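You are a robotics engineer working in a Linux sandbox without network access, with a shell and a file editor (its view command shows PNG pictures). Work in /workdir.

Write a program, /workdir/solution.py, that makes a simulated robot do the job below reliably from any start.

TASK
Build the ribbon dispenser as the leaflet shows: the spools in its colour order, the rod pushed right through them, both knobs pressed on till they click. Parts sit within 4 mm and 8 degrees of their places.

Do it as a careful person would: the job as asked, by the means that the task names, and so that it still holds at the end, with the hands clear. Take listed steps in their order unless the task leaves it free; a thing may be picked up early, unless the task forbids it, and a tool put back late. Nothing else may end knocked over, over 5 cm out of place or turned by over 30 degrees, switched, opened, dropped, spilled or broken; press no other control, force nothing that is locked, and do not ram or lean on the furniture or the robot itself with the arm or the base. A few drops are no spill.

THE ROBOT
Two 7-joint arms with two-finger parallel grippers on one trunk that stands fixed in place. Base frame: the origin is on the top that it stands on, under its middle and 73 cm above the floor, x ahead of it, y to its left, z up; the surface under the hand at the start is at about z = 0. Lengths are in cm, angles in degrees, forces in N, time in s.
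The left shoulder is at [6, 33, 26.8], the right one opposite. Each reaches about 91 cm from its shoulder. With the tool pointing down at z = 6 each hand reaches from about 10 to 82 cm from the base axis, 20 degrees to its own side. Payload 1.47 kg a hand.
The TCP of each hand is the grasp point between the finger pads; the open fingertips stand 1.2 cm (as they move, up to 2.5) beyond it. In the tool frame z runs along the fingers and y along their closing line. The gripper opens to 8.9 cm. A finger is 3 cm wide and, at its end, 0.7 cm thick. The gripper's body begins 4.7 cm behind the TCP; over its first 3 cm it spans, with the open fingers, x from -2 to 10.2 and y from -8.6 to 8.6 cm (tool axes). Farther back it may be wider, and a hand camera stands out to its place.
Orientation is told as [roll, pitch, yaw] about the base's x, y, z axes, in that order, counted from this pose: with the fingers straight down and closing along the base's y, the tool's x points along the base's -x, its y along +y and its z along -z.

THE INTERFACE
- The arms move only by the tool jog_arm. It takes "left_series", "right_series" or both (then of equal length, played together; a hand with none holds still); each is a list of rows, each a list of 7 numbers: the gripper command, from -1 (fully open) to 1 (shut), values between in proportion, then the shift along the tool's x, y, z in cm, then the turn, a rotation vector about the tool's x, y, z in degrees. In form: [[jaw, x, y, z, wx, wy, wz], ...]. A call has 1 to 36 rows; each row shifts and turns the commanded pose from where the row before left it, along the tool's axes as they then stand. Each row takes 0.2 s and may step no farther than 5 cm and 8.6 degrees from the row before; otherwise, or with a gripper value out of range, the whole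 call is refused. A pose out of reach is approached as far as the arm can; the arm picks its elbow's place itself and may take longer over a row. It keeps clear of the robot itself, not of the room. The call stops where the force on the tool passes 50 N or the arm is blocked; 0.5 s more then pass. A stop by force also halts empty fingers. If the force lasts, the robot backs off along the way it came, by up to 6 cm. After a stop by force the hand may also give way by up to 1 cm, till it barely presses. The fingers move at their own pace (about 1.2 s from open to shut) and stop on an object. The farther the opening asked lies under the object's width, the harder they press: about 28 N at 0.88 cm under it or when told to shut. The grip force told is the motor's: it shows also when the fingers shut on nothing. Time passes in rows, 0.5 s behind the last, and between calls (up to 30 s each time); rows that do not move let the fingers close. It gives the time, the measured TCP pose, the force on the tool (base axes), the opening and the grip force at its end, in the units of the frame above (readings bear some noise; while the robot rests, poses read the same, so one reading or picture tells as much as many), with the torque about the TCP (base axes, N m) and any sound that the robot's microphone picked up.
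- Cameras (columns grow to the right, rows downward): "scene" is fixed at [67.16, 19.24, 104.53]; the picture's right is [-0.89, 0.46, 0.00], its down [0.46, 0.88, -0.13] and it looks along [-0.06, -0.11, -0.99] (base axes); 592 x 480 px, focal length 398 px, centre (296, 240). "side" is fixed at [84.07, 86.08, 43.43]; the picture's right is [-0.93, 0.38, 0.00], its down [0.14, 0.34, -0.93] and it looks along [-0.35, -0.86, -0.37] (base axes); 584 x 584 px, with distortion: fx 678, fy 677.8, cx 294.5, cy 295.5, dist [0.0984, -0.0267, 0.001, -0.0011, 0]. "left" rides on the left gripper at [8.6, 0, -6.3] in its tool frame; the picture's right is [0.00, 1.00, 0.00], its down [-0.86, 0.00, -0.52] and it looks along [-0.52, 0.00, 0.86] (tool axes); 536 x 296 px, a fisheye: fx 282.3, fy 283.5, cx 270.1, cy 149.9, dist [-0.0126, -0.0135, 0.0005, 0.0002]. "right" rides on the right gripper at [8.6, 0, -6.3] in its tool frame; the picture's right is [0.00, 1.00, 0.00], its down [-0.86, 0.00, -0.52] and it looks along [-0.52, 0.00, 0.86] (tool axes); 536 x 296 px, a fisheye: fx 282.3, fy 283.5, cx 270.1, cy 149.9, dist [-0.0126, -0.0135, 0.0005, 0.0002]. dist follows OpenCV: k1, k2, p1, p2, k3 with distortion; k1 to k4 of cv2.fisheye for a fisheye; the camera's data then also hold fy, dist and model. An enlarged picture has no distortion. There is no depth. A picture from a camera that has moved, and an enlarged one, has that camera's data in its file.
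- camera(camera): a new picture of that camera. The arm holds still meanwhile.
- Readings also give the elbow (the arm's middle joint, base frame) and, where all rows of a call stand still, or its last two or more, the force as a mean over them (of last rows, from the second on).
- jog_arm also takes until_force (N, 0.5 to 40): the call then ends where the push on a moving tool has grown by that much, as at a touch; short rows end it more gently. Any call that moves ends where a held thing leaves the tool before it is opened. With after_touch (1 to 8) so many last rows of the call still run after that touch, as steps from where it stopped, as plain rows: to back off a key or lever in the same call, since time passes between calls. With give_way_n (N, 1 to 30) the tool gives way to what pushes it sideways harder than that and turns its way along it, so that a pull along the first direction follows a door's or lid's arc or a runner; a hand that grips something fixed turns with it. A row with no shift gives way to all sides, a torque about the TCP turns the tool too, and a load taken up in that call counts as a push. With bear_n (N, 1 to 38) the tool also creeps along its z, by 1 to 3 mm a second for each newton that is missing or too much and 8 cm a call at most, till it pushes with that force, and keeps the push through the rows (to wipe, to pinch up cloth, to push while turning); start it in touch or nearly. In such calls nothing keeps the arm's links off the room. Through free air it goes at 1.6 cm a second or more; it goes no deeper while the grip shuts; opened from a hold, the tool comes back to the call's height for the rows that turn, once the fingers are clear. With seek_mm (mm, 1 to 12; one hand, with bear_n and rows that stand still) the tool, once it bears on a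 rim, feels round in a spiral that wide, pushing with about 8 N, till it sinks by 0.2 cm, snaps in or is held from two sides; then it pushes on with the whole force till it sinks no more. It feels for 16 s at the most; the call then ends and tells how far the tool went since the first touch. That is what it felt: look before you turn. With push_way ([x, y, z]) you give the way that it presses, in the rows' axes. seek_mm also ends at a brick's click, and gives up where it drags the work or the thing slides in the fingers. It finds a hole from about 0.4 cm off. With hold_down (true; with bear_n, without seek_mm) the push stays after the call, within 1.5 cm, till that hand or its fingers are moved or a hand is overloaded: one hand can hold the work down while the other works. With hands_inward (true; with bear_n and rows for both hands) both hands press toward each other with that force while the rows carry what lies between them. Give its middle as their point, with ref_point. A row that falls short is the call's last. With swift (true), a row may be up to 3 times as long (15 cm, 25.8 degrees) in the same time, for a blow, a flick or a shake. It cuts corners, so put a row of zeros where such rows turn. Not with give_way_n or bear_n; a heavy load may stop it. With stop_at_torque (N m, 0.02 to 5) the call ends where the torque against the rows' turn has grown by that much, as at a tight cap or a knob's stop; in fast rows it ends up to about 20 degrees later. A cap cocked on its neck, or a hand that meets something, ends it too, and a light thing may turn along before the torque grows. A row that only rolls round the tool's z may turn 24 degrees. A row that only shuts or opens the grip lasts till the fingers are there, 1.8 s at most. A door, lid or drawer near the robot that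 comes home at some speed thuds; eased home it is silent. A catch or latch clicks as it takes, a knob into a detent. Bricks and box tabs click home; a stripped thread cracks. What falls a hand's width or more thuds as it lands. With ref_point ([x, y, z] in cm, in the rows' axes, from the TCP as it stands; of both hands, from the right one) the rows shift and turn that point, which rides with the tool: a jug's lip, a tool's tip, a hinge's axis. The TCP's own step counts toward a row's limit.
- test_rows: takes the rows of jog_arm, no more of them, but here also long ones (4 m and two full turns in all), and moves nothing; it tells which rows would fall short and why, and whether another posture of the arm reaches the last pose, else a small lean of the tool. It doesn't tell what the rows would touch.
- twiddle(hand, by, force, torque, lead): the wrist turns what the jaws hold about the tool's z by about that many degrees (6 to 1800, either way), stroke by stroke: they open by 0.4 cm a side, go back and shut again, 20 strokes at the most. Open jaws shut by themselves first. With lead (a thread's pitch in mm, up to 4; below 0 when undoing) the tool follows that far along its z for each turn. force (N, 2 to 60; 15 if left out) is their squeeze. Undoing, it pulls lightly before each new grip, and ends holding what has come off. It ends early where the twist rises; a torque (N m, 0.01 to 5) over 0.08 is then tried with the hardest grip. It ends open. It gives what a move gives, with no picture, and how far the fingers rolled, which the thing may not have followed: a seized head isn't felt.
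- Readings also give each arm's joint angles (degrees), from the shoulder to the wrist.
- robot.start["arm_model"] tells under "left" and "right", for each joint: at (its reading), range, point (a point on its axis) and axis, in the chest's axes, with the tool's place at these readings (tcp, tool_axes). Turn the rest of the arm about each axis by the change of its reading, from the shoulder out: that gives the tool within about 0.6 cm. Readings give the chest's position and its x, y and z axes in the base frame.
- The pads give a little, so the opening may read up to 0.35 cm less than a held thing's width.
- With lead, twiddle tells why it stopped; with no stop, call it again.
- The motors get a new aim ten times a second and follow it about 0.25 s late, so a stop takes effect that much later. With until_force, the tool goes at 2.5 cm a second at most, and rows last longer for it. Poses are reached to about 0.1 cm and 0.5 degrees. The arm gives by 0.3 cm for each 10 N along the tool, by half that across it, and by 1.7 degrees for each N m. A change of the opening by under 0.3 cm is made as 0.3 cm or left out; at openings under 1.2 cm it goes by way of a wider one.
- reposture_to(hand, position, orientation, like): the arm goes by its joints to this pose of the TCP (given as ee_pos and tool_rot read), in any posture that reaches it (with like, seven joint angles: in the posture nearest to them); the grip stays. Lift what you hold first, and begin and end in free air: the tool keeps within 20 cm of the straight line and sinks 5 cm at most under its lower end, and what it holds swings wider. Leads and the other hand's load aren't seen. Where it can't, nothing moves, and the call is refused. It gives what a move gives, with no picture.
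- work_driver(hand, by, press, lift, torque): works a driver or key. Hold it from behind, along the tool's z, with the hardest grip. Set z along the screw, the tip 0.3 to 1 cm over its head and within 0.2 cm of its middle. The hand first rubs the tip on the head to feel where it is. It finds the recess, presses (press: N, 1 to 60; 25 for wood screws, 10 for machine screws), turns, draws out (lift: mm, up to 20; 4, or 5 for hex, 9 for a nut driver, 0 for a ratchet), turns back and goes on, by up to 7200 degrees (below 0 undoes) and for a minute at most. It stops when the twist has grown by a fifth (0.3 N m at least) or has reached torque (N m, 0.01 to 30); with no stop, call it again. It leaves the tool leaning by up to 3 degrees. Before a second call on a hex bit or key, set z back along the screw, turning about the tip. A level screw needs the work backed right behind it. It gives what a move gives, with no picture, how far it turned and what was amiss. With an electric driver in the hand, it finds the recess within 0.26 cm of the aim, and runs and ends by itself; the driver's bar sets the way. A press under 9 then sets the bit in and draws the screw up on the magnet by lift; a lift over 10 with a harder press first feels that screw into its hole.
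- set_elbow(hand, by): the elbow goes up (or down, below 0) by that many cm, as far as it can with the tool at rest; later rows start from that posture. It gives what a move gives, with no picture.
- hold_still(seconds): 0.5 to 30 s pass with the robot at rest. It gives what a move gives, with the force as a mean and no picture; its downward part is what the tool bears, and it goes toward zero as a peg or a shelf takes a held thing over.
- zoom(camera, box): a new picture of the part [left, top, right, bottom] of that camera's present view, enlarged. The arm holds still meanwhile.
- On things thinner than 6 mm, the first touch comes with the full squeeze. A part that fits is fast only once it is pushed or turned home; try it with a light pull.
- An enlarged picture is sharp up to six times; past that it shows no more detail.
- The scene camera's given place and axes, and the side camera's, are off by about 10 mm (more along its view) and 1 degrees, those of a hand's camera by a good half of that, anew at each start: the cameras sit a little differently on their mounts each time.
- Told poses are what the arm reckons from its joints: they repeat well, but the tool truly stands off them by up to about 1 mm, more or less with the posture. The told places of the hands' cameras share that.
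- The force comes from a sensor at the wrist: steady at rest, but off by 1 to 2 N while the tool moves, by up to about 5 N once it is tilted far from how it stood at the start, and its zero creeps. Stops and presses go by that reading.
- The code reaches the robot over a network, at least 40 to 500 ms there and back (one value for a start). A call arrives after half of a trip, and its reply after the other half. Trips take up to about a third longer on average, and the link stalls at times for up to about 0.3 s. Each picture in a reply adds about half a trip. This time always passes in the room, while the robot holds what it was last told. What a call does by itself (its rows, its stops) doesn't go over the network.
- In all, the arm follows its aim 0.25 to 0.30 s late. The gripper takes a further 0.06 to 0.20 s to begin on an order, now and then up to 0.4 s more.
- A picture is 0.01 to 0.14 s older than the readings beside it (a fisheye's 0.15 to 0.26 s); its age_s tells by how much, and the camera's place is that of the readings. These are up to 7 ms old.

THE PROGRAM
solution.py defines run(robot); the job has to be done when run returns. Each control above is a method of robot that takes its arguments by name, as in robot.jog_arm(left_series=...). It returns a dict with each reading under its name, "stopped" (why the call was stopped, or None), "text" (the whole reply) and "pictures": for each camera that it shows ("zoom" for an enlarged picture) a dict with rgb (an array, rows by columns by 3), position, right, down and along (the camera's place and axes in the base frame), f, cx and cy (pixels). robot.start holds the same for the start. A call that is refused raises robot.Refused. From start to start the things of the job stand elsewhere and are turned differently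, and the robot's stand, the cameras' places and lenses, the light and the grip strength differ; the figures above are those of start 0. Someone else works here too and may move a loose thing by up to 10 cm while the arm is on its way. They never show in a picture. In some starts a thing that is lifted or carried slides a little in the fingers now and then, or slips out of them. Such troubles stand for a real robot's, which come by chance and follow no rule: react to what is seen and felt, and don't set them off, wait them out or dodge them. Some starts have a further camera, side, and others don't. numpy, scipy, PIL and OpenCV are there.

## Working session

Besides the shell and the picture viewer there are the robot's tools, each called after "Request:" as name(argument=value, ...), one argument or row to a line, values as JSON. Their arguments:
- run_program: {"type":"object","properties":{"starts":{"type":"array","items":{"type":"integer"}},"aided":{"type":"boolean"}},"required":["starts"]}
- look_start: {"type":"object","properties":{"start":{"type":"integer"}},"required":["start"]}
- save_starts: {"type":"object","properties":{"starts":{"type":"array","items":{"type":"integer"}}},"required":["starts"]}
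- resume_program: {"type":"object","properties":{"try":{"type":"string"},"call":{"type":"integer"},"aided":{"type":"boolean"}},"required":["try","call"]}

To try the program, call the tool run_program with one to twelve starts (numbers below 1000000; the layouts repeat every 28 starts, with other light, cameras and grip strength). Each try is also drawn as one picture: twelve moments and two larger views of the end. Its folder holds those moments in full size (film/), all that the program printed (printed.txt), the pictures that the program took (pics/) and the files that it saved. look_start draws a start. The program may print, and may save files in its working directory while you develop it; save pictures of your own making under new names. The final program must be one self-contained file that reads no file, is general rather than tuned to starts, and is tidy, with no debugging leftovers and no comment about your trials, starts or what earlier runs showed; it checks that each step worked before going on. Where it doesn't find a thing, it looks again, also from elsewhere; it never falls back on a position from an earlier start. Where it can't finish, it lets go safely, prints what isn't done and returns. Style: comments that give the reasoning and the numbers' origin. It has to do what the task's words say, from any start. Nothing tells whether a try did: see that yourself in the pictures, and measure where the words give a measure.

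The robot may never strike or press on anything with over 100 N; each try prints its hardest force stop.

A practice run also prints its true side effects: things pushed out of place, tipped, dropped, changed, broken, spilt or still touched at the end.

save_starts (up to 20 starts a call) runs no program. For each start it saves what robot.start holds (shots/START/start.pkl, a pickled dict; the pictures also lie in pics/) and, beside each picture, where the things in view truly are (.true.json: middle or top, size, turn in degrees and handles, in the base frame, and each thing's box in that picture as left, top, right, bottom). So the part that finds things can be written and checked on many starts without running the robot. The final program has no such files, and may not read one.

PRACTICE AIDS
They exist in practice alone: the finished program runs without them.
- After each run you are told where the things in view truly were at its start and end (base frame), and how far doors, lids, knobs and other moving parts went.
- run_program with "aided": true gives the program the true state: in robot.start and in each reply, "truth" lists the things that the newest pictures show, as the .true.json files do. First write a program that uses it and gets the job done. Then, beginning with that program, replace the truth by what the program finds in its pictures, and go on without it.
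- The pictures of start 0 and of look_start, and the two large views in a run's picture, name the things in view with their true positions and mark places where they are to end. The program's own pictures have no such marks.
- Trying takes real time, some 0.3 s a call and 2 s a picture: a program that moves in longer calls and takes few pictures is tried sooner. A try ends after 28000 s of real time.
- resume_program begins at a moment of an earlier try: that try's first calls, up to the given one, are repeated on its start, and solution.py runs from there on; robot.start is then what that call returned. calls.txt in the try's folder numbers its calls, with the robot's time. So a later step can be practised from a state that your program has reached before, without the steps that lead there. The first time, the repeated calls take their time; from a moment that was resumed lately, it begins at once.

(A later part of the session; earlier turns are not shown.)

```bash
cd /workdir && cat src/a_geom.py src/b_shape.py src/c_kit.py
```

```text
import dataclasses
import functools
import itertools

import cv2
import numpy as np
from scipy.optimize import least_squares, linear_sum_assignment
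from scipy.spatial.transform import Rotation

X, Y, Z = np.eye(3)


# --------------------------------------------------------------------------------------------------
# Poses: 4 x 4 matrices, lengths in cm, angles in degrees
# --------------------------------------------------------------------------------------------------

def pose(point=(0, 0, 0), axes=np.eye(3)):
    frame = np.eye(4)
    frame[:3, :3], frame[:3, 3] = axes, point
    return frame


def shift(x=0.0, y=0.0, z=0.0):
    return pose((x, y, z))


def turn(axis, degrees=1.0):
    return pose(axes=Rotation.from_rotvec(np.multiply(axis, degrees), degrees=True).as_matrix())


def inverse(frame):
    return pose(-frame[:3, :3].T @ frame[:3, 3], frame[:3, :3].T)


def apply(frame, points):
    return np.asarray(points, float) @ frame[:3, :3].T + frame[:3, 3]


def nudge(step):
    """The pose for three shifts and a rotation vector."""
    return pose(step[:3]) @ turn(step[3:])


def difference(a, b):
    """The six numbers that nudge a into b, in a's axes."""
    step = inverse(a) @ b
    return np.r_[step[:3, 3], Rotation.from_matrix(step[:3, :3]).as_rotvec(degrees=True)]


def apart(a, b):
    """Distance and angle between two poses."""
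    step = difference(a, b)
    return np.linalg.norm(step[:3]), np.linalg.norm(step[3:])


def unit(vectors):
    return vectors / (np.linalg.norm(vectors, axis=-1, keepdims=True) + 1e-12)


def angle_between(a, b):
    return np.degrees(np.arccos(np.clip(unit(a) @ unit(b), -1, 1)))


def swing(a, b):
    """The shortest turn from the direction a to b."""
    return turn(unit(np.cross(a, b) + 1e-9), angle_between(a, b))


def heading(vector):
    return np.degrees(np.arctan2(vector[1], vector[0]))


def grid(xs, ys, zs):
    return np.stack(np.meshgrid(xs, ys, zs, indexing="ij"), axis=-1).reshape(-1, 3).astype(float)


def spread(reach, step):
    """Steps from -reach to reach, with 0 among them."""
    return np.arange(-int(reach / step + 1e-6), int(reach / step + 1e-6) + 1) * step


def some_of(values, count):
    return values[np.linspace(0, len(values) - 1, min(len(values), count)).astype(int)]
# --------------------------------------------------------------------------------------------------
# Shapes: the edges that a camera can see of a thing, and the solids that hide edges or stand in the way
# --------------------------------------------------------------------------------------------------

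class Solid:
    """A box along its thing's axes or, with an axis (0, 1, 2), the cylinder that fills that box."""

    def __init__(self, low, high, axis=None):
        self.centre, self.half = np.add(low, high) / 2, np.abs(np.subtract(high, low)) / 2
        self.axis, self.across = axis, [i for i in range(3) if i != axis]

    def distance(self, points):
        offset = points - self.centre
        excess = np.abs(offset) - self.half
        if self.axis is not None:
            radial = np.linalg.norm(offset[:, self.across], axis=1) - self.half[self.across[0]]
            excess = np.c_[excess[:, self.axis], radial]
        return np.linalg.norm(np.maximum(excess, 0), axis=1) + np.minimum(excess.max(1), 0)

    def hides(self, points, eye):
        """Which rays from the points to the eye cross the solid, shrunk so that its own edges stay in sight."""
        start, ray, half = points - self.centre, eye - points + 1e-9, self.half - 0.02
        planes = np.stack([(-half - start) / ray, (half - start) / ray])
        enter, leave = np.maximum(planes.min(0).max(1), 0), np.minimum(planes.max(0).min(1), 1)
        if self.axis is not None:
            start, ray = start[:, self.across], ray[:, self.across]
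            a, b, c = (ray ** 2).sum(1), (start * ray).sum(1), (start ** 2).sum(1) - half[self.across[0]] ** 2
            root = np.sqrt(np.maximum(b * b - a * c, 0))
            enter, leave = np.maximum(enter, (-b - root) / a), np.minimum(leave, (-b + root) / a)
        return leave > enter

    def skin(self, spacing):
        """Points on the surface."""
        steps = [np.linspace(-1, 1, int(np.ceil(2 * half / spacing)) + 1) for half in self.half]
        points = grid(*steps)
        points = points[np.abs(points).max(1) > 0.999]
        if self.axis is not None:
            square = points[:, self.across]
            points[:, self.across] = unit(square) * np.abs(square).max(1, keepdims=True)
        return self.centre + points * self.half


class Shape:
    """Edges as points with tangents, round bodies whose outline depends on the eye, solids and colours."""

    def __init__(self, spacing):
        self.spacing = spacing
        self.sharp, self.rounds, self.solids = [], [], []
        self.paint, self.painted = None, np.zeros((0, 3))

    def _stations(self, length):
        count = max(2, int(round(length / self.spacing)))
        return (np.arange(count)[:, None] + 0.5) / count

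    def _line(self, start, end):
        span = np.subtract(end, start)
        points = start + self._stations(np.linalg.norm(span)) * span
        return points, np.tile(unit(span), (len(points), 1))

    def lines(self, *corners):
        self.sharp += [self._line(start, end) for start, end in zip(corners, corners[1:])]

    def rectangle(self, x0, x1, y0, y1, z):
        self.lines((x0, y0, z), (x1, y0, z), (x1, y1, z), (x0, y1, z), (x0, y0, z))

    def circle(self, centre, axis, radius, sweep=360):
        """A circle about Y or Z, or its part from +X on (about Y: over the top). Small ones are sampled densely."""
        other = np.abs(np.cross(axis, X))
        angle = self._stations(np.radians(sweep) * max(radius, 0.9)) * np.radians(sweep)
        self.sharp.append((centre + radius * (np.cos(angle) * X + np.sin(angle) * other),
                           np.cos(angle) * other - np.sin(angle) * X))

    def round(self, start, end, radius, end_radius=None):
        """The outline of a cylinder or a cone."""
        self.rounds.append((start, end, radius, radius if end_radius is None else end_radius))

    def solid(self, low, high, axis=None):
        self.solids.append(Solid(low, high, axis))
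        return self

    def edges(self, eye):
        found = list(self.sharp)
        for start, end, radius, end_radius in self.rounds:
            axis = unit(end - start)
            out = (eye - start) - ((eye - start) @ axis) * axis
            ratio = radius / np.linalg.norm(out)
            for side in (-1, 1) if ratio < 1 else ():
                normal = ratio * unit(out) + side * np.sqrt(1 - ratio ** 2) * np.cross(axis, unit(out))
                found.append(self._line(start + radius * normal, end + end_radius * normal))
        return [np.vstack(column) for column in zip(*found)]

    def skin(self):
        return np.vstack([solid.skin(np.clip(np.median(solid.half) / 3.5, 0.4, 1.2)) for solid in self.solids])

    def bounds(self):
        return Solid(np.min([solid.centre - solid.half for solid in self.solids], axis=0),
                     np.max([solid.centre + solid.half for solid in self.solids], axis=0))


class Thing:
    """A shape at a pose."""

    def __init__(self, shape, frame):
        self.shape, self.frame = shape, frame

    @property
    def point(self):
        return self.frame[:3, 3]

    def distances(self, points):
        local = apply(inverse(self.frame), points)
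        return np.min([solid.distance(local) for solid in self.shape.solids], axis=0)

    def distance(self, points, upto=2.0):
        """How near the nearest of the points comes, if nearer than upto."""
        bounds = self.shape.bounds
        near = points[(np.abs(apply(inverse(self.frame), points) - bounds.centre) < bounds.half + upto).all(1)]
        return min(upto, self.distances(near).min()) if len(near) else upto

    def hides(self, points, eye):
        back = inverse(self.frame)
        local, eye = apply(back, points), apply(back, eye)
        hidden = self.shape.bounds.hides(local, eye)
        if hidden.any():
            hidden[hidden] = np.any([solid.hides(local[hidden], eye) for solid in self.shape.solids], axis=0)
        return hidden
# --------------------------------------------------------------------------------------------------
# The kit. Its sizes are measured on the parts; where anything stands is always found in pictures.
# --------------------------------------------------------------------------------------------------

BASE_HEIGHT = 2.2     # the base's top over the mat
MAT_HEIGHT = 1.1      # the mat's top over the table
POCKET_PITCH = 2.36
SLOT_Y = 12.8         # the end plates' slots, from the middle of the row
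AXLE_Z = 1.5          # the spools' bores and the plates' holes over the top of the base, or of a rack
PIN_X, PIN_Y, PIN_TOP = 5.27, 10.5, 2.2
COLLAR = 0.3          # the bar rests on a collar round each pin
ROD_LENGTH = 27.8     # from the handle to the tip


def base_shape():
    """Origin on top, in the middle of the pockets; x towards the pins, y from red to black."""
    shape = Shape(0.4)
    shape.rectangle(-3.53, 6.47, -14.5, 14.5, 0)
    pockets = [((i - 4.5) * POCKET_PITCH, 0.97) for i in range(10)] + [(-SLOT_Y, 0.32), (SLOT_Y, 0.32)]
    for (y, half), (chamfer, z) in itertools.product(pockets, ((0, -0.125), (0.122, 0))):
        shape.rectangle(-2.07 - chamfer, 2.07 + chamfer, y - half - chamfer, y + half + chamfer, z)
    shape.solid((-3.53, -14.5, -BASE_HEIGHT), (6.47, 14.5, -0.11))
    for side in (-1, 1):
        foot = np.array([PIN_X, side * PIN_Y, 0])
        shape.circle(foot + COLLAR * Z, Z, 0.7)
        shape.circle(foot + PIN_TOP * Z, Z, 0.25)
        shape.round(foot + COLLAR * Z, foot + (PIN_TOP - 0.35) * Z, 0.345)
        shape.solid(foot - (0.7, 0.7, 0), foot + (0.7, 0.7, COLLAR), 2)
        shape.solid(foot - (0.3, 0.3, 0), foot + (0.3, 0.3, PIN_TOP), 2)
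        for x in (-4.5, 4.0):  # the cleats that hold the base's corners
            shape.solid((x, side * 12.3, -BASE_HEIGHT), (x + 3.4, side * 15.5, -1.2))
    shape.paint, shape.painted = "walnut", grid((-2.9, 3.3, 5.5), (-13.5, -7, 0, 7, 13.5), (0,))
    return shape


def spool_shape():
    """Origin in the middle, y along the bore."""
    shape = Shape(0.25)
    for side in (-1, 1):
        for y, radius in ((0.9, 2.495), (0.9, 2.09), (0.9, 1.195), (0.9, 0.78), (0.765, 2.495), (0.765, 2.31)):
            shape.circle(side * y * Y, Y, radius)
        shape.solid((-2.5, side * 0.765, -2.5), (2.5, side * 0.9, 2.5), 1)
    shape.round(-0.765 * Y, 0.765 * Y, 2.31)
    shape.solid((-2.31, -0.8, -2.31), (2.31, 0.8, 2.31), 1)
    shape.painted = np.vstack([apply(turn(Y, spin), [(2.31, -0.35, 0), (2.31, 0, 0), (2.31, 0.35, 0),
                                                     (1.65, -0.9, 0), (1.65, 0.9, 0)]) for spin in range(0, 360, 15)])
    return shape


def plate_shape():
    """Origin in the hole, y through it, z from the tenon to the round top."""
    shape = Shape(0.2)
    for y in (-0.3, 0.3):
        shape.circle(y * Y, Y, 0.55)
        shape.circle(y * Y + 0.5 * Z, Y, 2.8, 180)
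        shape.lines(*[(x, y, z) for x, z in ((2.8, 0.5), (2.8, -1.5), (2.0, -1.5), (2.0, -3.0),
                                             (-2.0, -3.0), (-2.0, -1.5), (-2.8, -1.5), (-2.8, 0.5))])
    shape.solid((-2.8, -0.3, -2.3), (2.8, 0.3, 3.3), 1)
    shape.solid((-2.8, -0.3, -1.5), (2.8, 0.3, 0.5))
    shape.solid((-2.0, -0.3, -3.0), (2.0, 0.3, 0))
    shape.paint, shape.painted = "beech", grid((-1.4, 1.4), (-0.3, 0.3), (-0.7, 0.8, 2.2))
    return shape


def rod_shape():
    """Origin where the shaft leaves the handle, y from the tip to the handle."""
    shape = Shape(0.2)
    shape.circle(0.03 * Y, Y, 0.86)
    shape.circle(2.42 * Y, Y, 0.74)
    shape.round(0 * Y, 2.2 * Y, 0.89)
    shape.round(0 * Y, (0.6 - ROD_LENGTH) * Y, 0.37)
    shape.round((0.6 - ROD_LENGTH) * Y, -ROD_LENGTH * Y, 0.37, 0.13)
    shape.solid((-0.87, 0.03, -0.87), (0.87, 2.3, 0.87), 1)
    shape.solid((-0.36, 0.6 - ROD_LENGTH, -0.36), (0.36, 0, 0.36), 1)
    shape.paint, shape.painted = "red", np.vstack([apply(turn(Y, spin), grid((0.89,), (0.6, 1.2, 1.8), (0,)))
                                                   for spin in range(0, 360, 30)])
    return shape


def bar_shape():
    """Origin in the middle, y along the bar, z along its holes."""
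    shape = Shape(0.2)
    for z in (-0.5, 0.5):
        shape.rectangle(-0.795, 0.795, -11.98, 11.98, z)
        for side in (-1, 1):
            shape.circle(side * PIN_Y * Y + z * Z, Z, 0.4)
    shape.solid((-0.8, -11.98, -0.5), (0.8, 11.98, 0.5))
    shape.paint, shape.painted = "beech", np.vstack([grid((0,), range(-9, 10, 3), (-0.5, 0.5)),
                                                     grid((-0.8, 0.8), range(-9, 10, 6), (0,))])
    return shape


def knob_shape():
    """Origin in the mouth of its bore, z towards its dome."""
    shape = Shape(0.1)
    shape.circle(0 * Z, Z, 0.9)
    shape.circle(1.4 * Z, Z, 0.9)
    shape.round(0 * Z, 1.4 * Z, 0.9)
    shape.solid((-0.9, -0.9, 0), (0.9, 0.9, 1.4), 2)
    shape.solid((-0.45, -0.45, 1.3), (0.45, 0.45, 1.65), 2)
    shape.paint, shape.painted = "red", np.vstack([apply(turn(Z, spin), [(0.9, 0, 0.7), (0.4, 0, 1.65)])
                                                   for spin in range(0, 360, 45)])
    return shape


BASE, SPOOL, PLATE, ROD, BAR, KNOB = (make() for make in (base_shape, spool_shape, plate_shape, rod_shape,
                                                         bar_shape, knob_shape))

# What holds the parts ready, in the axes of the part that stands in it.
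RACK = Shape(1).solid((-3.15, -2.1, -3.0), (3.15, 2.1, -AXLE_Z))
PLATE_STAND = Shape(1).solid((-2.95, -3.0, -3.6), (2.95, 3.0, -AXLE_Z))
ROD_RESTS = Shape(1).solid((-1.4, -4.2, -2.1), (1.4, -3.0, -0.3)).solid((-1.4, -22.2, -2.1), (1.4, -21.0, -0.3))


def leaflet_shape():
    """An A3 board, origin in its middle, x out of its face, z to its title: its outline and its three dark drawings."""
    shape = Shape(0.5)
    for outline in (((-21, -14.85), (21, -14.85), (21, 14.85), (-21, 14.85), (-21, -14.85)),
                    ((1.0, -7.3), (18.7, -7.3), (18.7, -13.4), (1.0, -13.4), (1.0, -7.3)),
                    ((-20.2, 6.7), (-11.7, 4.9), (-10.7, 7.1), (-19.2, 8.75), (-20.2, 6.7)),
                    ((-16.7, -7.9), (-18.2, -10.9), (-4.1, -13.9), (-2.9, -11.3))):
        shape.lines(*[(0, y, z) for y, z in outline])
    return shape.solid((-0.5, -21, -14.85), (0, 21, 14.85))


LEAFLET = leaflet_shape()
LEAFLET_INK = np.array([(0, y, z) for y, z in (
    (2.5, -9), (6, -12), (10, -9), (14, -12), (17.5, -9), (-16, -9.5), (-12, -10.5), (-8, -11), (-5, -12),
    (-18, 7.3), (-13, 6.3), (5, 7.5), (15.5, 7.5), (-5, 7.5))])
LEAFLET_PAPER = np.array([(0, y, z) for y, z in (
    (-19, -13.3), (-14.5, -13.6), (-0.8, -12.5), (-0.8, -8.5), (-6, -6.8), (-19.5, -6.5), (12, -5), (18, -5.5),
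    (-15, 10.5), (-18, 4.2), (-8.7, 8.5), (1, 9.3), (12, 9.3), (-14, 2), (-5, 2), (4, 2), (14, 2), (20, -13.5))])
LEAFLET_SPOOLS = [(0, 3.4 + 1.44 * place, -9.55) for place in range(10)]  # in its drawing from above
# The board leans back by 30 degrees on a flat foot, with a rib between the two.
LEAFLET_FOOT = Shape(1).solid((-20, -21, -0.3), (0, 21, 0.2)).solid((-18, -0.5, 0), (-7, 0.5, 12))
LEAFLET_TO_FOOT = shift(z=-14.85) @ turn(Y, 30)
```

```bash
cd /workdir && cat src/d_vision.py
```

```text
# --------------------------------------------------------------------------------------------------
# Vision: shapes are matched to the edges in pictures
# --------------------------------------------------------------------------------------------------

# Brightness and two hue axes, from logarithms of R, G and B: so shade and exposure change only the first.
OPPONENT = np.array([[1, 1, 1], [3, -3, 0], [1.5, 1.5, -3]], np.float32) / 3

# Hues against the grey of the mat (red - green, yellow - blue), and how far light and gloss may carry them.
PAINTS = {"walnut": ((0.22, 0.22), 0.24), "beech": ((0.22, 0.43), 0.29), "red": ((0.95, 0.3), 0.55)}
# Brightness and hue of the ribbons against the mat, as means over many kinds of light.
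RIBBONS = {"red": (-0.1, 1.06, 0.29), "orange": (0.1, 0.52, 0.79), "yellow": (0.2, 0.12, 1.11),
           "green": (-0.1, -0.56, 0.09), "teal": (0.0, -0.96, -0.54), "blue": (0.0, -0.35, -0.81),
           "purple": (0.0, 0.38, -0.52), "pink": (0.5, 0.41, -0.06), "white": (0.7, -0.03, -0.06),
           "black": (-0.5, -0.02, -0.1)}


def name_ribbons(colours, names):
    """Pairs colours and names so that they agree best overall, as {index: name}; shade makes brightness count less."""
    misfit = np.linalg.norm((np.reshape(colours, (-1, 1, 3)) - [RIBBONS[name] for name in names]) * (0.3, 1, 1), axis=2)
    return {i: names[j] for i, j in zip(*linear_sum_assignment(misfit ** 2)) if misfit[i, j] < 0.5}


def told_camera(picture):
    axes = np.stack([picture["right"], picture["down"], picture["along"]], axis=1)
    return pose(picture["position"], Rotation.from_matrix(axes).as_matrix())


def lens_pixels(picture, local):
    """Where points in the camera's axes fall in its picture, through its lens."""
    lens = np.array([[picture["f"], 0, picture["cx"]], [0, picture.get("fy", picture["f"]), picture["cy"]], [0, 0, 1]])
    project = cv2.fisheye.projectPoints if picture.get("model") == "fisheye" else cv2.projectPoints
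    distortion = np.array(picture.get("dist", np.zeros(5)), float)
    return project(np.array(local, float).reshape(-1, 1, 3), np.zeros(3), np.zeros(3), lens, distortion)[0][:, 0]


def sample(image, pixels):
    """The image's values at a 2-D array of pixels; zero outside."""
    pixels = pixels.astype(np.float32)
    return np.concatenate([cv2.remap(image, pixels[row:row + 30000], None, cv2.INTER_LINEAR)
                           for row in range(0, len(pixels), 30000)])  # remap takes under 32767 rows


class View:
    """A picture freed of distortion, with its camera's pose and the fingers that stand in it."""

    def __init__(self, picture, camera, tool=None, fingers=(), grey=(0, 0)):
        self.camera, self.tool, self.fingers, self.grey = camera, tool, list(fingers), grey
        self.focal, self.centre = picture["f"], np.array([picture["cx"], picture["cy"]]) - 0.5
        image = np.log(picture["rgb"].astype(np.float32) + 12) @ OPPONENT.T  # 12 keeps the grain of dark parts down
        self.valid = np.ones(image.shape[:2], np.float32)
        if picture.get("model"):
            rows, columns = (int(1.35 * size) for size in image.shape[:2])  # room for the unbent corners
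            self.centre = np.array([columns, rows]) / 2
            rays = grid(np.arange(columns) - self.centre[0], np.arange(rows) - self.centre[1], [self.focal])
            source = lens_pixels(picture, rays).reshape(columns, rows, 2).transpose(1, 0, 2) - 0.5
            image, self.valid = sample(image, source), sample(self.valid, source)
        self.valid = cv2.erode(self.valid, np.ones((9, 9)), borderType=cv2.BORDER_CONSTANT, borderValue=0)
        self.image = cv2.GaussianBlur(image, (0, 0), 0.8)
        self._fields = {}

    @property
    def eye(self):
        return self.camera[:3, 3]

    def project(self, points):
        local = (points - self.eye) @ self.camera[:3, :3]
        return self.centre + self.focal * local[..., :2] / np.maximum(local[..., 2:], 0.1)

    def scale(self, points):
        """Pixels to the cm at these points."""
        return self.focal / max(np.median((np.atleast_2d(points) - self.eye) @ self.camera[:3, 2]), 3)

    def shows(self, points, screens=()):
        seen = sample(self.valid, self.project(points)[None])[0] > 0.99
        for screen in [*screens, *self.fingers]:
            if seen.any():
                seen[seen] = ~screen.hides(points[seen], self.eye)
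        return seen

    def edges(self, thing, screens=None):
        """Edge points that face the eye, and their normals in the picture; with screens, only those in sight."""
        points, tangents = thing.shape.edges(apply(inverse(thing.frame), self.eye))
        points, tangents = apply(thing.frame, points), tangents @ thing.frame[:3, :3].T
        seen = ~thing.hides(points, self.eye) if screens is None else self.shows(points, [thing, *screens])
        points, tangents = points[seen], tangents[seen]
        return points, unit(self.project(points + 0.01 * tangents) - self.project(points))[:, ::-1] * (1, -1)

    def field(self, blur):
        """Each pixel's edge direction as a doubled angle, near length 1 on any clear edge, smeared by blur pixels."""
        blur = round(2 ** (round(2 * np.log2(max(blur, 0.5))) / 2), 2)
        if blur not in self._fields:
            smooth = max(0.3, 0.4 * blur)
            image = cv2.GaussianBlur(self.image, (0, 0), smooth)
            dx, dy = (cv2.Sobel(image, cv2.CV_32F, *order, scale=1 / 8) for order in ((1, 0), (0, 1)))
            xx, yy, xy = (dx * dx).sum(2), (dy * dy).sum(2), (dx * dy).sum(2)
            faint = 0.04 / np.hypot(1.6, smooth)  # the slope of a step of a tenth in brightness
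            field = np.dstack([xx - yy, 2 * xy]) * (self.valid / (xx + yy + np.float32(faint ** 2)))[..., None]
            self._fields[blur] = cv2.GaussianBlur(field, (0, 0), 0.7 * blur)
        return self._fields[blur]

    def agreement(self, pixels, normals, blur):
        """For each row of pixels: 1 where all lie on edges with these normals, about 0 on a blank or in clutter."""
        doubled = np.c_[normals[:, 0] ** 2 - normals[:, 1] ** 2, 2 * normals[:, 0] * normals[:, 1]]
        return sample(self.field(blur), pixels).reshape(len(pixels), -1) @ doubled.ravel() / len(normals)

    def nearest_edges(self, pixels, normals, reach):
        """The edge nearest to each pixel along its normal, to a fraction of a pixel, and its weight."""
        steps = spread(np.ceil(reach) + 1.5, 0.5)
        line = pixels[:, None] + steps[:, None] * normals[:, None]
        sideways = normals[:, None, ::-1] * (1, -1)
        profile = np.mean([sample(self.image, line + offset * sideways) for offset in (-2, -0.7, 0.7, 2)], axis=0)
        slope, steps = np.linalg.norm(profile[:, 2:] - profile[:, :-2], axis=2), steps[2:-2]
        before, here, after = slope[:, :-2], slope[:, 1:-1], slope[:, 2:]
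        peak = (here >= before) & (here > after) & (here > 0.015) & (sample(self.valid, line[:, 2:-2]) > 0.99)
        best = np.argmax(peak * np.minimum(here, 0.1) * np.exp(-2 * (steps / reach) ** 2), axis=1)
        before, here, after, peak = (values[np.arange(len(best)), best] for values in (before, here, after, peak))
        offset = peak * (steps[best] + 0.25 * (before - after) / np.minimum(before - 2 * here + after, -1e-9))
        return pixels + offset[:, None] * normals, peak * np.minimum(here / 0.07, 1)

    def colour(self, points, screens=()):
        """The median brightness and hue at those of the points that are in sight."""
        points = points[self.shows(points, screens)]
        if not len(points):
            return None
        return np.median(sample(self.image, self.project(points)[None])[0], axis=0) - (0, *self.grey)

    def painted(self, pixels, paint):
        """For each row of pixels, the share that has the paint's hue."""
        hue, slack = PAINTS[paint]
        return (np.linalg.norm(sample(self.image, pixels)[..., 1:] - self.grey - hue, axis=2) < slack).mean(1)


def scan(shape, frames, offsets, view, blur, screens=None, paint=None, peaks=1):
    """Tries each pose at each offset; gives each pose's best as (score, pose), the best first. blur is in cm."""
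    found, paint = [], paint or shape.paint
    for frame in frames:
        thing, tried = Thing(shape, frame), offsets
        if paint:
            spots = apply(frame, shape.painted)
            spots = spots[~thing.hides(spots, view.eye) if screens is None else view.shows(spots, [thing, *screens])]
            if len(spots) > 2:
                tried = offsets[view.painted(view.project(some_of(spots, 9) + offsets[:, None]), paint) > 0.55]
        if not len(tried):
            continue
        points, normals = view.edges(thing, screens)
        if len(points) < 20:
            continue
        points, normals = (some_of(values, 40 + len(points) // 6) for values in (points, normals))
        scores = view.agreement(view.project(points + tried[:, None]), normals, blur * view.scale(points))
        for _ in range(peaks):
            best = tried[scores.argmax()]
            found.append((scores.max(), shift(*best) @ frame))
            scores[np.linalg.norm(tried - best, axis=1) < 1.5] = -1
    return sorted((entry for entry in found if entry[0] > 0), key=lambda entry: -entry[0])


class Fit(Thing):
    """A shape drawn on to the edges in some views, from a guess up to reach cm off.

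    slack tells how far the guess may be off along and about the axes of pivot (the guess's own if none): it holds
    what the pictures don't tell. quality is the share of the edges in sight that the pictures bear out.
    """

    def __init__(self, shape, guess, views, slack, screens=(), reach=0.25, pivot=None):
        super().__init__(shape, guess)
        self.quality, self.count, self.matches = 0.0, 0, []
        pivot = guess if pivot is None else pivot
        step, stiffness = np.zeros(6), np.diag(1 / np.square(slack))
        for distance in np.r_[np.geomspace(reach, 0.05, 6), 0.05]:
            self.matches = [match for view in views if (match := self._match(view, screens, distance))]
            if not self.matches:
                return
            here = pivot @ nudge(step)
            slopes, misses, weights, reaches = (np.concatenate(column) for column in zip(
                *[self._linearise(match, here) for match in self.matches]))
            change = np.zeros(6)
            for share in (0.6, 0.4, 0.3, 0.3):  # of the reach: farther misses are other edges, and fade out
                trust = weights / (1 + ((misses + slopes @ change) / (share * reaches)) ** 2) ** 2 / reaches ** 2
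                change = -np.linalg.solve(slopes.T @ (slopes * trust[:, None]) + stiffness,
                                          slopes.T @ (trust * misses) + stiffness @ step)
            step = difference(pivot, here @ nudge(change))
            self.frame = pivot @ nudge(step) @ inverse(pivot) @ guess
        self._grade(views, screens)

    def _match(self, view, screens, distance):
        points, normals = view.edges(self, screens)
        if len(points) < 12:
            return None
        reach = max(2.0, distance * view.scale(points))
        pixels, weights = view.nearest_edges(view.project(points), normals, reach)
        return view, apply(inverse(self.frame), points), pixels, normals, weights, reach

    def _linearise(self, match, pivot):
        view, local, pixels, normals, weights, reach = match
        points = apply(self.frame, local)
        misses = [((view.project(apply(pivot @ nudge(step) @ inverse(pivot), points)) - pixels) * normals).sum(1)
                  for step in np.vstack([np.zeros(6), 1e-4 * np.eye(6)])]
        return (np.array(misses[1:]) - misses[0]).T / 1e-4, misses[0], weights, np.full(len(weights), reach)

    def _grade(self, views, screens):
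        total, self.count = 0.0, 0
        for view in views:
            points, normals = view.edges(self, screens)
            if len(points):
                total += len(points) * view.agreement(view.project(points)[None], normals, 0.02 * view.scale(points))[0]
                self.count += len(points)
        self.quality = total / max(self.count, 40)  # a few points alone prove nothing


def best_fit(shape, frames, offsets, view, slack, screens=(), blur=0.12, tries=3, pivot=None):
    """Scans round the poses and fits the most likely ones; None where the shape's paint isn't there."""
    fits = [Fit(shape, frame, [view], slack, screens, 2 * blur, pivot)
            for _, frame in scan(shape, frames, offsets, view, blur, screens)[:tries]]
    return max(fits, key=lambda fit: fit.quality, default=None)


def find_base(view):
    """The base in a fixed camera's view: a reddish oblong on the grey mat whose edges fit. None if it isn't seen."""
    xs, ys, height = np.arange(10, 100), np.arange(-70, 71), MAT_HEIGHT + BASE_HEIGHT
    redness = sample(view.image[..., 1], view.project(grid(xs, ys, [height])).reshape(len(xs), len(ys), 2))
    redness = np.minimum(redness, 0.4)  # so that a bright red spool counts for no more than the wood
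    patch, likely = grid(spread(19, 1), spread(19, 1), [0]), []
    for yaw in range(0, 180, 5):
        x, y, _ = np.abs(apply(turn(Z, -yaw), patch)).T
        inside, around = (x < 4.5) & (y < 14), (x < 9) & (y < 18) & ((x > 6) | (y > 15.5))
        kernel = (inside / inside.sum() - around / around.sum()).reshape(39, 39).astype(np.float32)
        likely.append(cv2.filter2D(redness, -1, kernel))
    likely, fits = np.array(likely), []
    for _ in range(5):
        yaw, row, column = np.unravel_index(likely.argmax(), likely.shape)
        likely[:, max(row - 5, 0):row + 6, max(column - 5, 0):column + 6] = 0
        middle = shift(xs[row], ys[column], height) @ turn(Z, 5 * yaw)
        view.grey = mat_hue(view, middle @ shift(-1.47))
        frames = [middle @ turn(Z, side + spin) @ shift(-1.47) for side in (0, 180) for spin in spread(6, 2)]
        offsets = grid(spread(2.4, 0.3), spread(6, 0.3), [0]) @ middle[:3, :3].T
        fits.append(best_fit(BASE, frames, offsets, view, (1, 1, 1, 0.1, 0.1, 3), blur=0.25))
    return max((fit for fit in fits if fit and fit.quality > 0.25), key=lambda fit: fit.quality, default=None)


def mat_hue(view, base):
    """The hue that the mat round the base has in this view: the light's and the camera's colour cast."""
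    colour = view.colour(apply(base, grid((-5.5, 8, 9, 10), range(-10, 11), [-BASE_HEIGHT])), [Thing(BASE, base)])
    return view.grey if colour is None else colour[1:] + view.grey


def find_leaflet(view):
    """The leaflet's board, standing or fallen on its back: first by its dark drawings on paper, then by its edges."""
    brightness = cv2.GaussianBlur(view.image[..., 0], (0, 0), 0.6 * view.scale(np.array([30, 0, 10])))
    spots = np.vstack([LEAFLET_INK, LEAFLET_PAPER])
    pattern = np.r_[-np.ones(len(LEAFLET_INK)), np.ones(len(LEAFLET_PAPER))]
    places, likely = grid(np.arange(10, 75, 1.5), np.arange(-65, 66, 1.5), [0]), []
    for lie, yaw in itertools.product((shift(z=13.2) @ turn(Y, -30), shift(z=11) @ turn(Y, -134)), range(-90, 91, 5)):
        frame = turn(Z, yaw) @ lie
        pixels = view.project(apply(frame, spots) + places[:, None])
        values, seen = sample(brightness, pixels), sample(view.valid, pixels) > 0.99
        values = seen * (values - (seen * values).sum(1, keepdims=True) / (seen.sum(1, keepdims=True) + 1e-9))
        scores = values @ pattern / np.sqrt((values ** 2).sum(1) + 0.5)
        likely.append((scores.max(), shift(*places[scores.argmax()]) @ frame))
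    fits = []
    for _, frame in sorted(likely, key=lambda entry: -entry[0])[:4]:
        frames = [pose(frame[:3, 3]) @ turn(Z, spin) @ pose(axes=frame[:3, :3]) for spin in spread(4, 2)]
        fits.append(best_fit(LEAFLET, frames, grid(spread(2, 0.4), spread(2, 0.4), spread(1.5, 1.5)), view,
                             (1, 1, 0.3, 0.7, 0.7, 3), blur=0.35, pivot=pose(frame[:3, 3]), tries=2))
    return max((fit for fit in fits if fit and fit.quality > 0.35), key=lambda fit: fit.quality, default=None)



def mosaic(whole, zooms, factor):
    """A camera's picture, larger by the factor, with the enlarged ones set into it."""
    def lens(picture):
        return np.array([[picture["f"], 0, picture["cx"] - 0.5], [0, picture["f"], picture["cy"] - 0.5], [0, 0, 1]])

    large = {name: factor * whole[name] for name in ("f", "cx", "cy")}
    large["rgb"] = cv2.resize(whole["rgb"], None, fx=factor, fy=factor)
    for zoom in zooms:
        cv2.warpAffine(zoom["rgb"], (lens(large) @ np.linalg.inv(lens(zoom)))[:2], large["rgb"].shape[1::-1],
                       large["rgb"], borderMode=cv2.BORDER_TRANSPARENT)
    return large
```

```bash
cd /workdir && cat src/e_hand.py src/f_plan.py src/g_bench.py
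```

```text
# --------------------------------------------------------------------------------------------------
# One arm with its gripper and its camera
# --------------------------------------------------------------------------------------------------

FULL_OPENING = 8.9
TOOL_AT_ZERO = np.diag([-1.0, 1.0, -1.0])             # the tool's axes where its angles read zero
FINGERS_DOWN = pose(axes=np.diag([1.0, -1.0, -1.0]))  # the camera on the +x side, the fingers closing along y


class Mishap(Exception):
    """A step didn't go as planned; it may be tried again."""


def fingertip(opening):
    """How far the fingertips stand beyond the TCP: they swing on 5.5 cm links, from 1.2 cm (open) to 2.5."""
    return np.sqrt(5.5 ** 2 - (opening / 2 - 0.9) ** 2) - 3.0


@functools.cache
def gripper_shape(opening):
    shape, half, tip = Shape(1), opening / 2, fingertip(opening)
    for side in (-1, 1):
        shape.solid((-1.5, side * half, tip - 4.0), (1.5, side * (half + 0.7), tip))            # finger
        shape.solid((-0.9, side * half, tip - 4.0), (0.9, side * (half + 1.25), tip - 0.9))     # its backing
        shape.solid((-1.5, side * half, tip - 6.0), (1.5, side * (half + 3.0), tip - 3.6))      # knuckle
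        shape.solid((-1.5, side * 2.0, -9.5), (1.5, side * (6.4 + half / 2), tip - 5.9))        # links
    shape.solid((-2.0, -5.2, -7.7), (2.0, 5.2, -4.7))                                           # palm
    shape.solid((-3.8, -5.2, -16.0), (3.8, 5.2, -7.7))                                          # body
    shape.solid((-6.0, -2.0, -12.5), (-3.8, 2.0, -8.0))                                         # box on its back
    shape.solid((7.0, -1.4, -9.0), (10.6, 1.4, -5.2))                                           # camera
    return shape


@functools.cache
def finger_screen(opening):
    """The fingers as they hide things from the hand's camera, a little larger than they are."""
    shape, half, tip = Shape(1), opening / 2, fingertip(opening)
    for side in (-1, 1):
        shape.solid((-1.7, side * half, -5), (1.7, side * (half + 1.0), tip + 0.2))
        shape.solid((-1.3, side * half, -5), (1.3, side * (half + 1.5), tip - 0.7))
    return shape


class Hand:
    def __init__(self, robot, side):
        self.robot, self.side = robot, side
        self.opening, self.grey = FULL_OPENING, (0, 0)
        self.load = None  # what it holds, posed in the tool's axes
        self.base = None  # the base's pose as this arm reckons it: the two differ by a mm or so
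        self.read(robot.start)
        self.aim = self.tool
        self.lens = robot.camera(camera=side)["pictures"][side]
        self.mount = self.told_mount = inverse(self.tool) @ told_camera(self.lens)

        model = robot.start["arm_model"][side]
        shoulder, elbow, wrist = (np.array(model["point"][joint]) for joint in (1, 3, 5))
        self.shoulder = shoulder @ np.array(robot.start["chest axes"]) + robot.start["chest position"]
        self.upper_arm, self.forearm = np.linalg.norm(elbow - shoulder), np.linalg.norm(wrist - elbow)
        self.hand_length = abs((model["tcp"] - wrist) @ model["axis"][6])
        self.wrist_offset = np.linalg.norm(np.cross(model["tcp"] - wrist, model["axis"][6]))
        self.roll_sense = -np.sign((model["tcp"] - wrist) @ model["axis"][6])

    def read(self, reply):
        reading = {name[len(self.side) + 1:]: value for name, value in reply.items() if name.startswith(self.side)}
        axes = Rotation.from_euler("xyz", reading["tool_rot"], degrees=True).as_matrix() @ TOOL_AT_ZERO
        self.tool = pose(reading["ee_pos"], axes)
        self.width, self.force = reading["width"], np.array(reading["contact_force"])
        self.joints = np.array(reading["joint angles"])

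    # ---- The arm's geometry

    def bearing(self, tool):
        return heading(tool[:3, 3] - self.shoulder)

    def lean_and_roll(self, tool):
        """The tool's lean off the vertical as a rotation vector, and its roll from the middle of the wrist's range."""
        lean = unit(np.cross(-Z, tool[:3, 2])) * angle_between(-Z, tool[:3, 2])
        return lean, (heading((turn(-lean) @ tool)[:3, 0]) - self.bearing(tool) + 180) % 360 - 180

    def posture(self, tool):
        """Shoulder, elbow, wrist and the top of the hand with the elbow up, or None if the pose is out of reach."""
        down = tool[:3, 2]
        top = tool[:3, 3] - self.hand_length * down
        along = top - self.shoulder
        for _ in range(3):  # the wrist stands off the tool's axis on the side that the forearm comes from
            outward = unit(along - (along @ down) * down)
            wrist = top - self.wrist_offset * outward
            span, line = np.linalg.norm(wrist - self.shoulder), unit(wrist - self.shoulder)
            part = (span ** 2 + self.upper_arm ** 2 - self.forearm ** 2) / (2 * span)
            rise = np.sqrt(max(self.upper_arm ** 2 - part ** 2, 0))
            elbow = self.shoulder + part * line + rise * unit(Z - line[2] * line)
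            along = wrist - elbow
        # Keep off the folded and the straight elbow, and 20 degrees off the last joint's stops.
        if 17 < span < self.upper_arm + self.forearm - 1.2 and angle_between(outward, tool[:3, 0]) < 155:
            return np.array([self.shoulder, elbow, wrist, top])
        return None

    def between(self, start, end, step):
        """Poses from start to end, rolling the way round that stays within the wrist's range."""
        (lean0, roll0), (lean1, roll1) = self.lean_and_roll(start), self.lean_and_roll(end)
        near_stop = np.sign(self.roll_sense * self.joints[6])  # at half a turn, only the joint tells which side
        roll0, roll1 = (roll + 360 * near_stop if roll * near_stop < -165 and abs(self.joints[6]) > 120 else roll
                        for roll in (roll0, roll1))
        first = np.r_[start[:3, 3], lean0, roll0 + self.bearing(start)]
        change = np.r_[end[:3, 3], lean1, roll1 + self.bearing(end)] - first
        turning = np.linalg.norm(change[3:6]) + abs(change[6])
        count = int(np.ceil(max(np.linalg.norm(change[:3]) / step, turning / min(8, 6 * step), 1)))
        states = first + np.arange(1, count + 1)[:, None] / count * change
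        return [pose(state[:3]) @ turn(state[3:6]) @ turn(Z, state[6]) @ FINGERS_DOWN for state in states]

    # ---- Moving

    def jog(self, steps, **options):
        jaw = float(np.clip(1 - 2 * self.opening / FULL_OPENING, -1, 1))
        rows = [[jaw, *map(float, step)] for step in steps]
        for first in range(0, len(rows), 36):
            reply = self.robot.jog_arm(**{self.side + "_series": rows[first:first + 36]}, **options)
            self.read(reply)
            if reply["stopped"]:
                break
        # Rows count from the commanded pose, round which the tool scatters by 0.4 mm. So that pose is reckoned
        # from the rows and only drawn towards the reading, unless a stop has set it anew.
        self.aim = functools.reduce(np.matmul, map(nudge, steps), self.aim)
        distance, angle = apart(self.aim, self.tool)
        share = 1 if reply["stopped"] or distance > 0.25 or angle > 1 else 0.35
        self.aim = self.aim @ nudge(share * difference(self.aim, self.tool))
        return reply

    def steps_to(self, targets, step):
        poses = [self.aim]
        for target in targets:
            poses += self.between(poses[-1], target, step)
        return [difference(a, b) for a, b in zip(poses, poses[1:])]

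    def move(self, *targets, step=3.0):
        """Through free air, step cm to a row."""
        reply = self.jog(self.steps_to(targets, step))
        if not reply["stopped"] and apart(self.tool, targets[-1])[0] > 0.25:  # it began bent by a push
            reply = self.jog(self.steps_to(targets[-1:], step))
        distance, angle = apart(self.tool, targets[-1])
        if reply["stopped"] or distance > 1 or angle > 3:
            raise Mishap(f"the {self.side} arm fell short: {reply['stopped'] or 'out of reach'}")

    def settle(self, target, lever):
        """Goes by the readings till points as far as lever from the TCP are within 0.8 mm; small steps may stick."""
        for _ in range(4):
            distance, angle = apart(self.tool, target)
            if np.hypot(distance, lever * np.radians(angle)) < 0.08:
                break
            self.move(target, step=1.0)
            self.aim = self.aim @ nudge(0.5 * difference(self.aim, self.tool))

    def feel(self, *targets, force, step=0.3):
        """Towards the targets; True if the push grew by force on the way. Short steps keep the overshoot small."""
        stopped = self.jog(self.steps_to(targets, step), until_force=force)["stopped"]
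        if stopped and "force" not in stopped:
            raise Mishap(f"the {self.side} arm fell short: {stopped}")
        return bool(stopped)

    def press(self, force, seconds=1.0, **options):
        """Pushes down with the force, then eases off by the arm's give of 0.3 cm to 10 N."""
        way = [float(value) for value in -self.tool[2, :3]]
        reply = self.jog(np.zeros((round(seconds / 0.2), 6)), bear_n=force, push_way=way, **options)
        log('  pressed', self.tool[:3, 3], self.force)
        for _ in range(5):
            if self.force[2] > 3:
                self.jog([np.r_[0.03 * self.force[2] * self.tool[2, :3], 0, 0, 0]])
        log('  eased', self.tool[:3, 3], self.force)
        self.aim = self.tool
        return reply

    def straighten(self, joints):
        """The elbow wanders outward from trip to trip, till a joint meets its stop; this takes it back."""
        if np.abs(self.joints - joints).max() > 35:
            angles = Rotation.from_matrix(self.tool[:3, :3] @ TOOL_AT_ZERO).as_euler("xyz", degrees=True)
            self.read(self.robot.reposture_to(hand=self.side, position=self.tool[:3, 3].tolist(),
                                              orientation=angles.tolist(), like=list(joints)))
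            self.aim = self.tool
            log('  straightened', self.joints)

    def set_opening(self, opening):
        self.opening = opening
        self.jog(np.zeros((3, 6)))

    # ---- Looking

    def look(self, points=None):
        """The camera's whole view, or an enlarged one round the points."""
        self.read(self.robot.hold_still(seconds=0.5))  # a picture is up to 0.26 s older than its readings
        if points is None:
            picture = self.robot.camera(camera=self.side)["pictures"][self.side]
        else:
            local = apply(inverse(self.tool @ self.mount), points)
            local[:, 2] = np.maximum(local[:, 2], 0.1)
            box = square_round(lens_pixels(self.lens, local), self.lens)
            picture = self.robot.zoom(camera=self.side, box=box)["pictures"]["zoom"]
        # The camera's axes are told more finely than the tool's angles.
        self.tool = pose(self.tool[:3, 3], (told_camera(picture) @ inverse(self.told_mount))[:3, :3])
        fingers = Thing(finger_screen(round(self.width, 1)), self.tool)
        return View(picture, self.tool @ self.mount, self.tool, [fingers], self.grey)


def square_round(pixels, picture):
    """A square box within the picture round those pixels that it holds, for six times enlargement at most."""
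    size = np.array(picture["rgb"].shape[1::-1])
    pixels = np.clip(pixels, 0, size)
    half = np.clip(np.ptp(pixels, axis=0).max() / 2 + 4, size.max() / 12, size.min() / 2)
    middle = np.clip((pixels.min(0) + pixels.max(0)) / 2, half, size - half)
    return [int(value) for value in (*(middle - half), *(middle + half))]
# --------------------------------------------------------------------------------------------------
# The kinds of part: how each may lie, and how it can be held
# --------------------------------------------------------------------------------------------------

@dataclasses.dataclass(eq=False)
class Grasp:
    tool: np.ndarray  # in the part's axes
    width: float
    cost: float


@dataclasses.dataclass(eq=False)
class Kind:
    shape: Shape
    rests: list        # ways to lie: (pose over the surface, yaws to try, the holder that it then stands in)
    flips: list        # half turns that leave the part as it was
    spin_axis: object  # the axis about which it is round, if any
    grasps: list
    hover: float       # how far over its place it hangs for the last look: just clear of what it goes in or on


def across(point, width, depth, aside=0.0, lean=0, cost=0.0):
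    """From above and closing along the part's x, with the camera to either side.

    The fingertips reach depth past the point, the pads' middle lies aside of it, and the tool leans about x.
    """
    return [Grasp(pose(point) @ turn(X, lean) @ shift(y=aside, z=fingertip(width) - depth) @ turn(Z, side)
                  @ FINGERS_DOWN, width, cost) for side in (-90, 90)]


def half_turns(*axes):
    return [np.eye(4)] + [turn(axis, 180) for axis in axes]


# Spools stand 0.56 cm apart, too near for a finger, so they go in by their rims. The 3 cm pads stand 0.4 cm aside:
# so they clear the neighbour and still cover both flanges. Leaning grasps reach farther.
SPOOLS = Kind(
    SPOOL, [(shift(z=2.9), range(0, 180, 10), RACK), (shift(z=0.9) @ turn(X, 90), [0], None)], half_turns(Z), Y,
    [grasp for sign in (-1, 1) for lean, depth, aside in ((0, 0.85, 0.4), (15, 0.7, 0.5), (30, 0.8, 0.65),
                                                         (42, 0.85, 0.75))
     for grasp in across((0, 0, 0), 5.0, depth, sign * aside, -sign * lean)], hover=1.6)
# Plates stand as near to the spools, so they too are held by their edges.
PLATES = Kind(
    PLATE, [(shift(z=3.5), range(0, 180, 10), PLATE_STAND), (shift(z=0.3) @ turn(X, 90), range(0, 360, 10), None)],
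    half_turns(Z), None,
    [grasp for sign in (-1, 1) for lean in (0, 20, 35)
     for grasp in across((0, 0, -0.3), 5.6, 0.85 - lean / 60, sign * 0.6, -sign * lean)], hover=2.0)
# The pads stay 0.4 cm behind the handle's face, so that it can go right up to the plate.
RODS = Kind(
    ROD, [(shift(z=2.0), np.arange(0, 360, 1.5), ROD_RESTS), (shift(z=0.9) @ turn(X, 1.1), np.arange(0, 360, 1.5), None)],
    half_turns(), Y, across((0, 1.9, 0), 1.8, 1.15) + across((0, 1.9, 0), 1.8, 0.65, cost=1), hover=1.0)
# The bar is held off its middle, so that the camera looks down on one of its holes.
BARS = Kind(
    BAR, [(shift(z=0.5), range(0, 180, 2), None), (shift(z=0.8) @ turn(Y, 90), range(0, 180, 2), None)],
    half_turns(X, Y, Z), None, across((0, 3.5, 0), 1.6, 0.3)[1:], hover=2.3)
KNOBS = Kind(
    KNOB, [(pose(), [0], None), (shift(z=0.9) @ turn(X, 90) @ shift(z=-0.7), range(0, 180, 15), None)],
    half_turns(), Z, across((0, 0, 0.7), 1.8, 0.45)[1:], hover=1.3)


class Part(Thing):
    def __init__(self, kind, name, frame=None):
        super().__init__(kind.shape, frame)  # no frame while it isn't known where the part lies
        self.kind, self.name = kind, name

    def alike(self, frame):
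        """The poses that leave the part looking the same as in this one."""
        frames, axis = [frame @ flip for flip in self.kind.flips], self.kind.spin_axis
        if axis is None:
            return frames
        if axis is Y:  # count the spins from the one that has z on top
            frames = [frame @ turn(Y, np.degrees(np.arctan2(frame[2, 0], frame[2, 2]))) for frame in frames]
        return [frame @ turn(axis, spin) for frame in frames for spin in range(0, 360, 5 if axis is Y else 15)]

    def nearest_alike(self, frame, other):
        """Of the poses alike to frame, the one that is turned least from the other."""
        frames, axis = [frame @ flip for flip in self.kind.flips], self.kind.spin_axis
        if axis is not None:
            frames = [pose(frame[:3, 3]) @ swing(other[:3, :3] @ axis, frame[:3, :3] @ axis) @ pose(axes=other[:3, :3])
                      for frame in frames]
        return min(frames, key=lambda frame: apart(frame, other)[1])

    def off(self, goal):
        """Distance and angle from its place."""
        return apart(self.frame, self.nearest_alike(goal, self.frame))
# --------------------------------------------------------------------------------------------------
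# The bench: what stands where, and how the hands get about among it
# --------------------------------------------------------------------------------------------------

PARK_HEIGHT = 38     # the fingertips then clear the leaflet's top edge, 26 cm up, by a hand's width
PARK_JOINTS = (-30, -30, 0, 120, 0, 90, -30)  # with the elbow straight up
LINK_RADIUS = 5.0    # of the arm's links and joints
SLAB = Shape(1).solid((-300, -300, -10), (300, 300, 0))


class Bench:
    def __init__(self, robot):
        self.robot = robot
        self.hands = [Hand(robot, side) for side in ("left", "right")]
        self.away = set()  # the parked hands
        self.mat = Thing(SLAB, shift(z=MAT_HEIGHT))
        self.base, self.leaflet, self.holders, self.parts = None, [], [], []

    def things(self, *but):
        known = [self.base, *self.leaflet, *self.holders, *self.parts]
        return [thing for thing in known if thing is not None and thing.frame is not None and thing not in but]

    # ---- Room to move

    def room(self, tool, opening, *but):
        """How near the gripper comes to anything."""
        skin = apply(tool, gripper_shape(round(opening, 1)).skin)
        return min(thing.distance(skin) for thing in [self.mat, *self.things()] if thing not in but)

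    def arm_fits(self, hand, tool):
        """Whether the arm reaches the pose with its links clear of the leaflet, the one tall thing on the bench."""
        joints = hand.posture(tool)
        if joints is None:
            return False
        joints = np.vstack([joints, apply(tool, -16 * Z)])
        spine = np.vstack([np.linspace(a, b, 14) for a, b in zip(joints, joints[1:])])
        return all(thing.distance(spine, upto=8) > LINK_RADIUS for thing in self.leaflet)

    def route(self, hand, target):
        """Up, across and down again, no higher than it takes to clear everything; None if no height does."""
        start = hand.tool
        for height in np.arange(min(max(start[2, 3], target[2, 3]), 20), PARK_HEIGHT + 5):
            ends = [shift(z=max(height - tool[2, 3], 0)) @ tool for tool in (start, target)]
            if all(self.passes(hand, tool) for tool in [ends[0], *hand.between(*ends, 1.5)]):
                return ends
        return None

    def passes(self, hand, tool):
        if hand.load:
            skin = apply(tool @ hand.load.frame, hand.load.shape.skin)
            if min(thing.distance(skin) for thing in [self.mat, *self.things()]) < 1.0:
                return False
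        return self.room(tool, hand.width) > 1.0 and (hand.posture(tool) is None or self.arm_fits(hand, tool))

    def travel(self, hand, target, alone=True, descend=True):
        """Brings the hand to the target or over it; the other hand makes way first."""
        for other in self.hands:
            if alone and other is not hand:
                self.park(other)
        ends = self.route(hand, target)
        if ends is None:
            raise Mishap(f"no free way for the {hand.side} hand")
        self.away.discard(hand)
        hand.move(*ends, *[target][:descend], step=2.0 if hand.load else 3.5)

    def park(self, hand):
        """Out to its own side, clear of the other arm and of the scene camera's view of the work."""
        if hand not in self.away:
            spot = hand.shoulder[:2] + (28, 16 * np.sign(hand.shoulder[1]))
            target = shift(*spot, PARK_HEIGHT) @ FINGERS_DOWN
            ends = self.route(hand, target) if self.leaflet else None
            hand.move(*ends or (shift(z=PARK_HEIGHT - hand.tool[2, 3]) @ hand.tool, target), step=4.0)
            hand.straighten(PARK_JOINTS)
            self.away.add(hand)

    def viewpoint(self, hand, point, yaw, pitch, distance):
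        """The tool's pose that has the point in the middle of the hand's picture, or None if it has no room there."""
        tool = turn(Z, yaw) @ turn(Y, pitch) @ FINGERS_DOWN
        tool = pose(point - apply(tool @ hand.mount, distance * Z), tool[:3, :3])
        return tool if self.arm_fits(hand, tool) and self.room(tool, hand.width) > 1.5 else None

    # ---- The hands' cameras

    def calibrate(self, hand):
        """Finds how the camera sits on its mount, and the base's exact pose, from views of the base all round."""
        fits = []
        for y, roll, pitch, distance in ((6, 0, -10, 27), (8, 0, 0, 19), (8, -80, 0, 19), (-6, -40, -20, 19),
                                         (-6, 70, 0, 19), (8, 60, 20, 19)):
            spot = apply(self.base.frame, (1.5, y, 0))
            tool = self.viewpoint(hand, spot, heading(spot - hand.shoulder) + roll, pitch, distance)
            if tool is None:
                continue
            self.travel(hand, tool)
            view = hand.look(apply(self.base.frame, grid((-4, 7), (y - 7, y + 7), [0])) if fits else None)
            view.grey = hand.grey = mat_hue(view, self.base.frame)
            # The scene camera is up to 4 cm off; two views of a hand's camera disagree by up to 2 cm.
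            spins, reach, step = ([0], 2.2, 0.2) if fits else (spread(3, 1.5), 4.5, 0.3)
            offsets = grid(spread(reach, step), spread(reach, step), spread(reach / 1.5, 2.5 * step))
            fit = best_fit(BASE, [self.base.frame @ turn(Z, spin) for spin in spins], offsets, view,
                           (1, 1, 1, 1, 1, 2), self.leaflet, blur=0.2)
            log(' view', fit and (round(float(fit.quality), 2), difference(pose(), fit.frame)))
            if fit and fit.quality > 0.45:
                fits.append(fit)
                self.base.frame = pose(fit.point) @ turn(Z, heading(fit.frame[:3, 0]))
        if len(fits) < 4:
            raise Mishap(f"the {hand.side} camera doesn't see the base")
        height = self.touch(hand, apply(self.base.frame, (4.0, 3.0, 0)))  # pictures tell it to 3 mm only

        def misses(values):
            self.base.frame, residuals = shift(*values[6:8], height) @ turn(Z, values[8]), [values[:6]]
            for view, local, pixels, normals, weights, _ in (fit.matches[0] for fit in fits):
                view.camera = view.tool @ hand.told_mount @ nudge(values[:6])
                residuals.append(weights * ((view.project(apply(self.base.frame, local)) - pixels) * normals).sum(1))
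            return np.concatenate(residuals)

        values = np.r_[np.zeros(6), self.base.point[:2], heading(self.base.frame[:3, 0])]
        for _ in range(3):  # with the views in agreement, edges that lie close together are told apart anew
            values = least_squares(misses, values, loss="soft_l1", f_scale=1.0).x
            misses(values)
            fits = [Fit(BASE, self.base.frame, [fit.matches[0][0]], (0.003, 0.003, 0.003, 0.01, 0.01, 0.01),
                        self.leaflet, reach=0.06) for fit in fits]
        hand.mount, hand.base = hand.told_mount @ nudge(values[:6]), self.base.frame
        self.mat.frame = shift(z=height - BASE_HEIGHT)
        log('calib', hand.side, values, height, [round(float(f.quality), 2) for f in fits])

    def touch(self, hand, spot):
        """The height of the surface near the spot, as the fingertips feel it."""
        hand.opening = 1.8
        tool = pose(spot + fingertip(hand.opening) * Z) @ turn(Z, heading(spot - hand.shoulder)) @ FINGERS_DOWN
        self.travel(hand, shift(z=2) @ tool)
        if not hand.feel(shift(z=-2) @ tool, force=4, step=0.15):
            raise Mishap(f"the {hand.side} hand doesn't feel the base")
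        height = hand.tool[2, 3] - fingertip(hand.width)
        hand.move(shift(z=4) @ tool)
        return height
```

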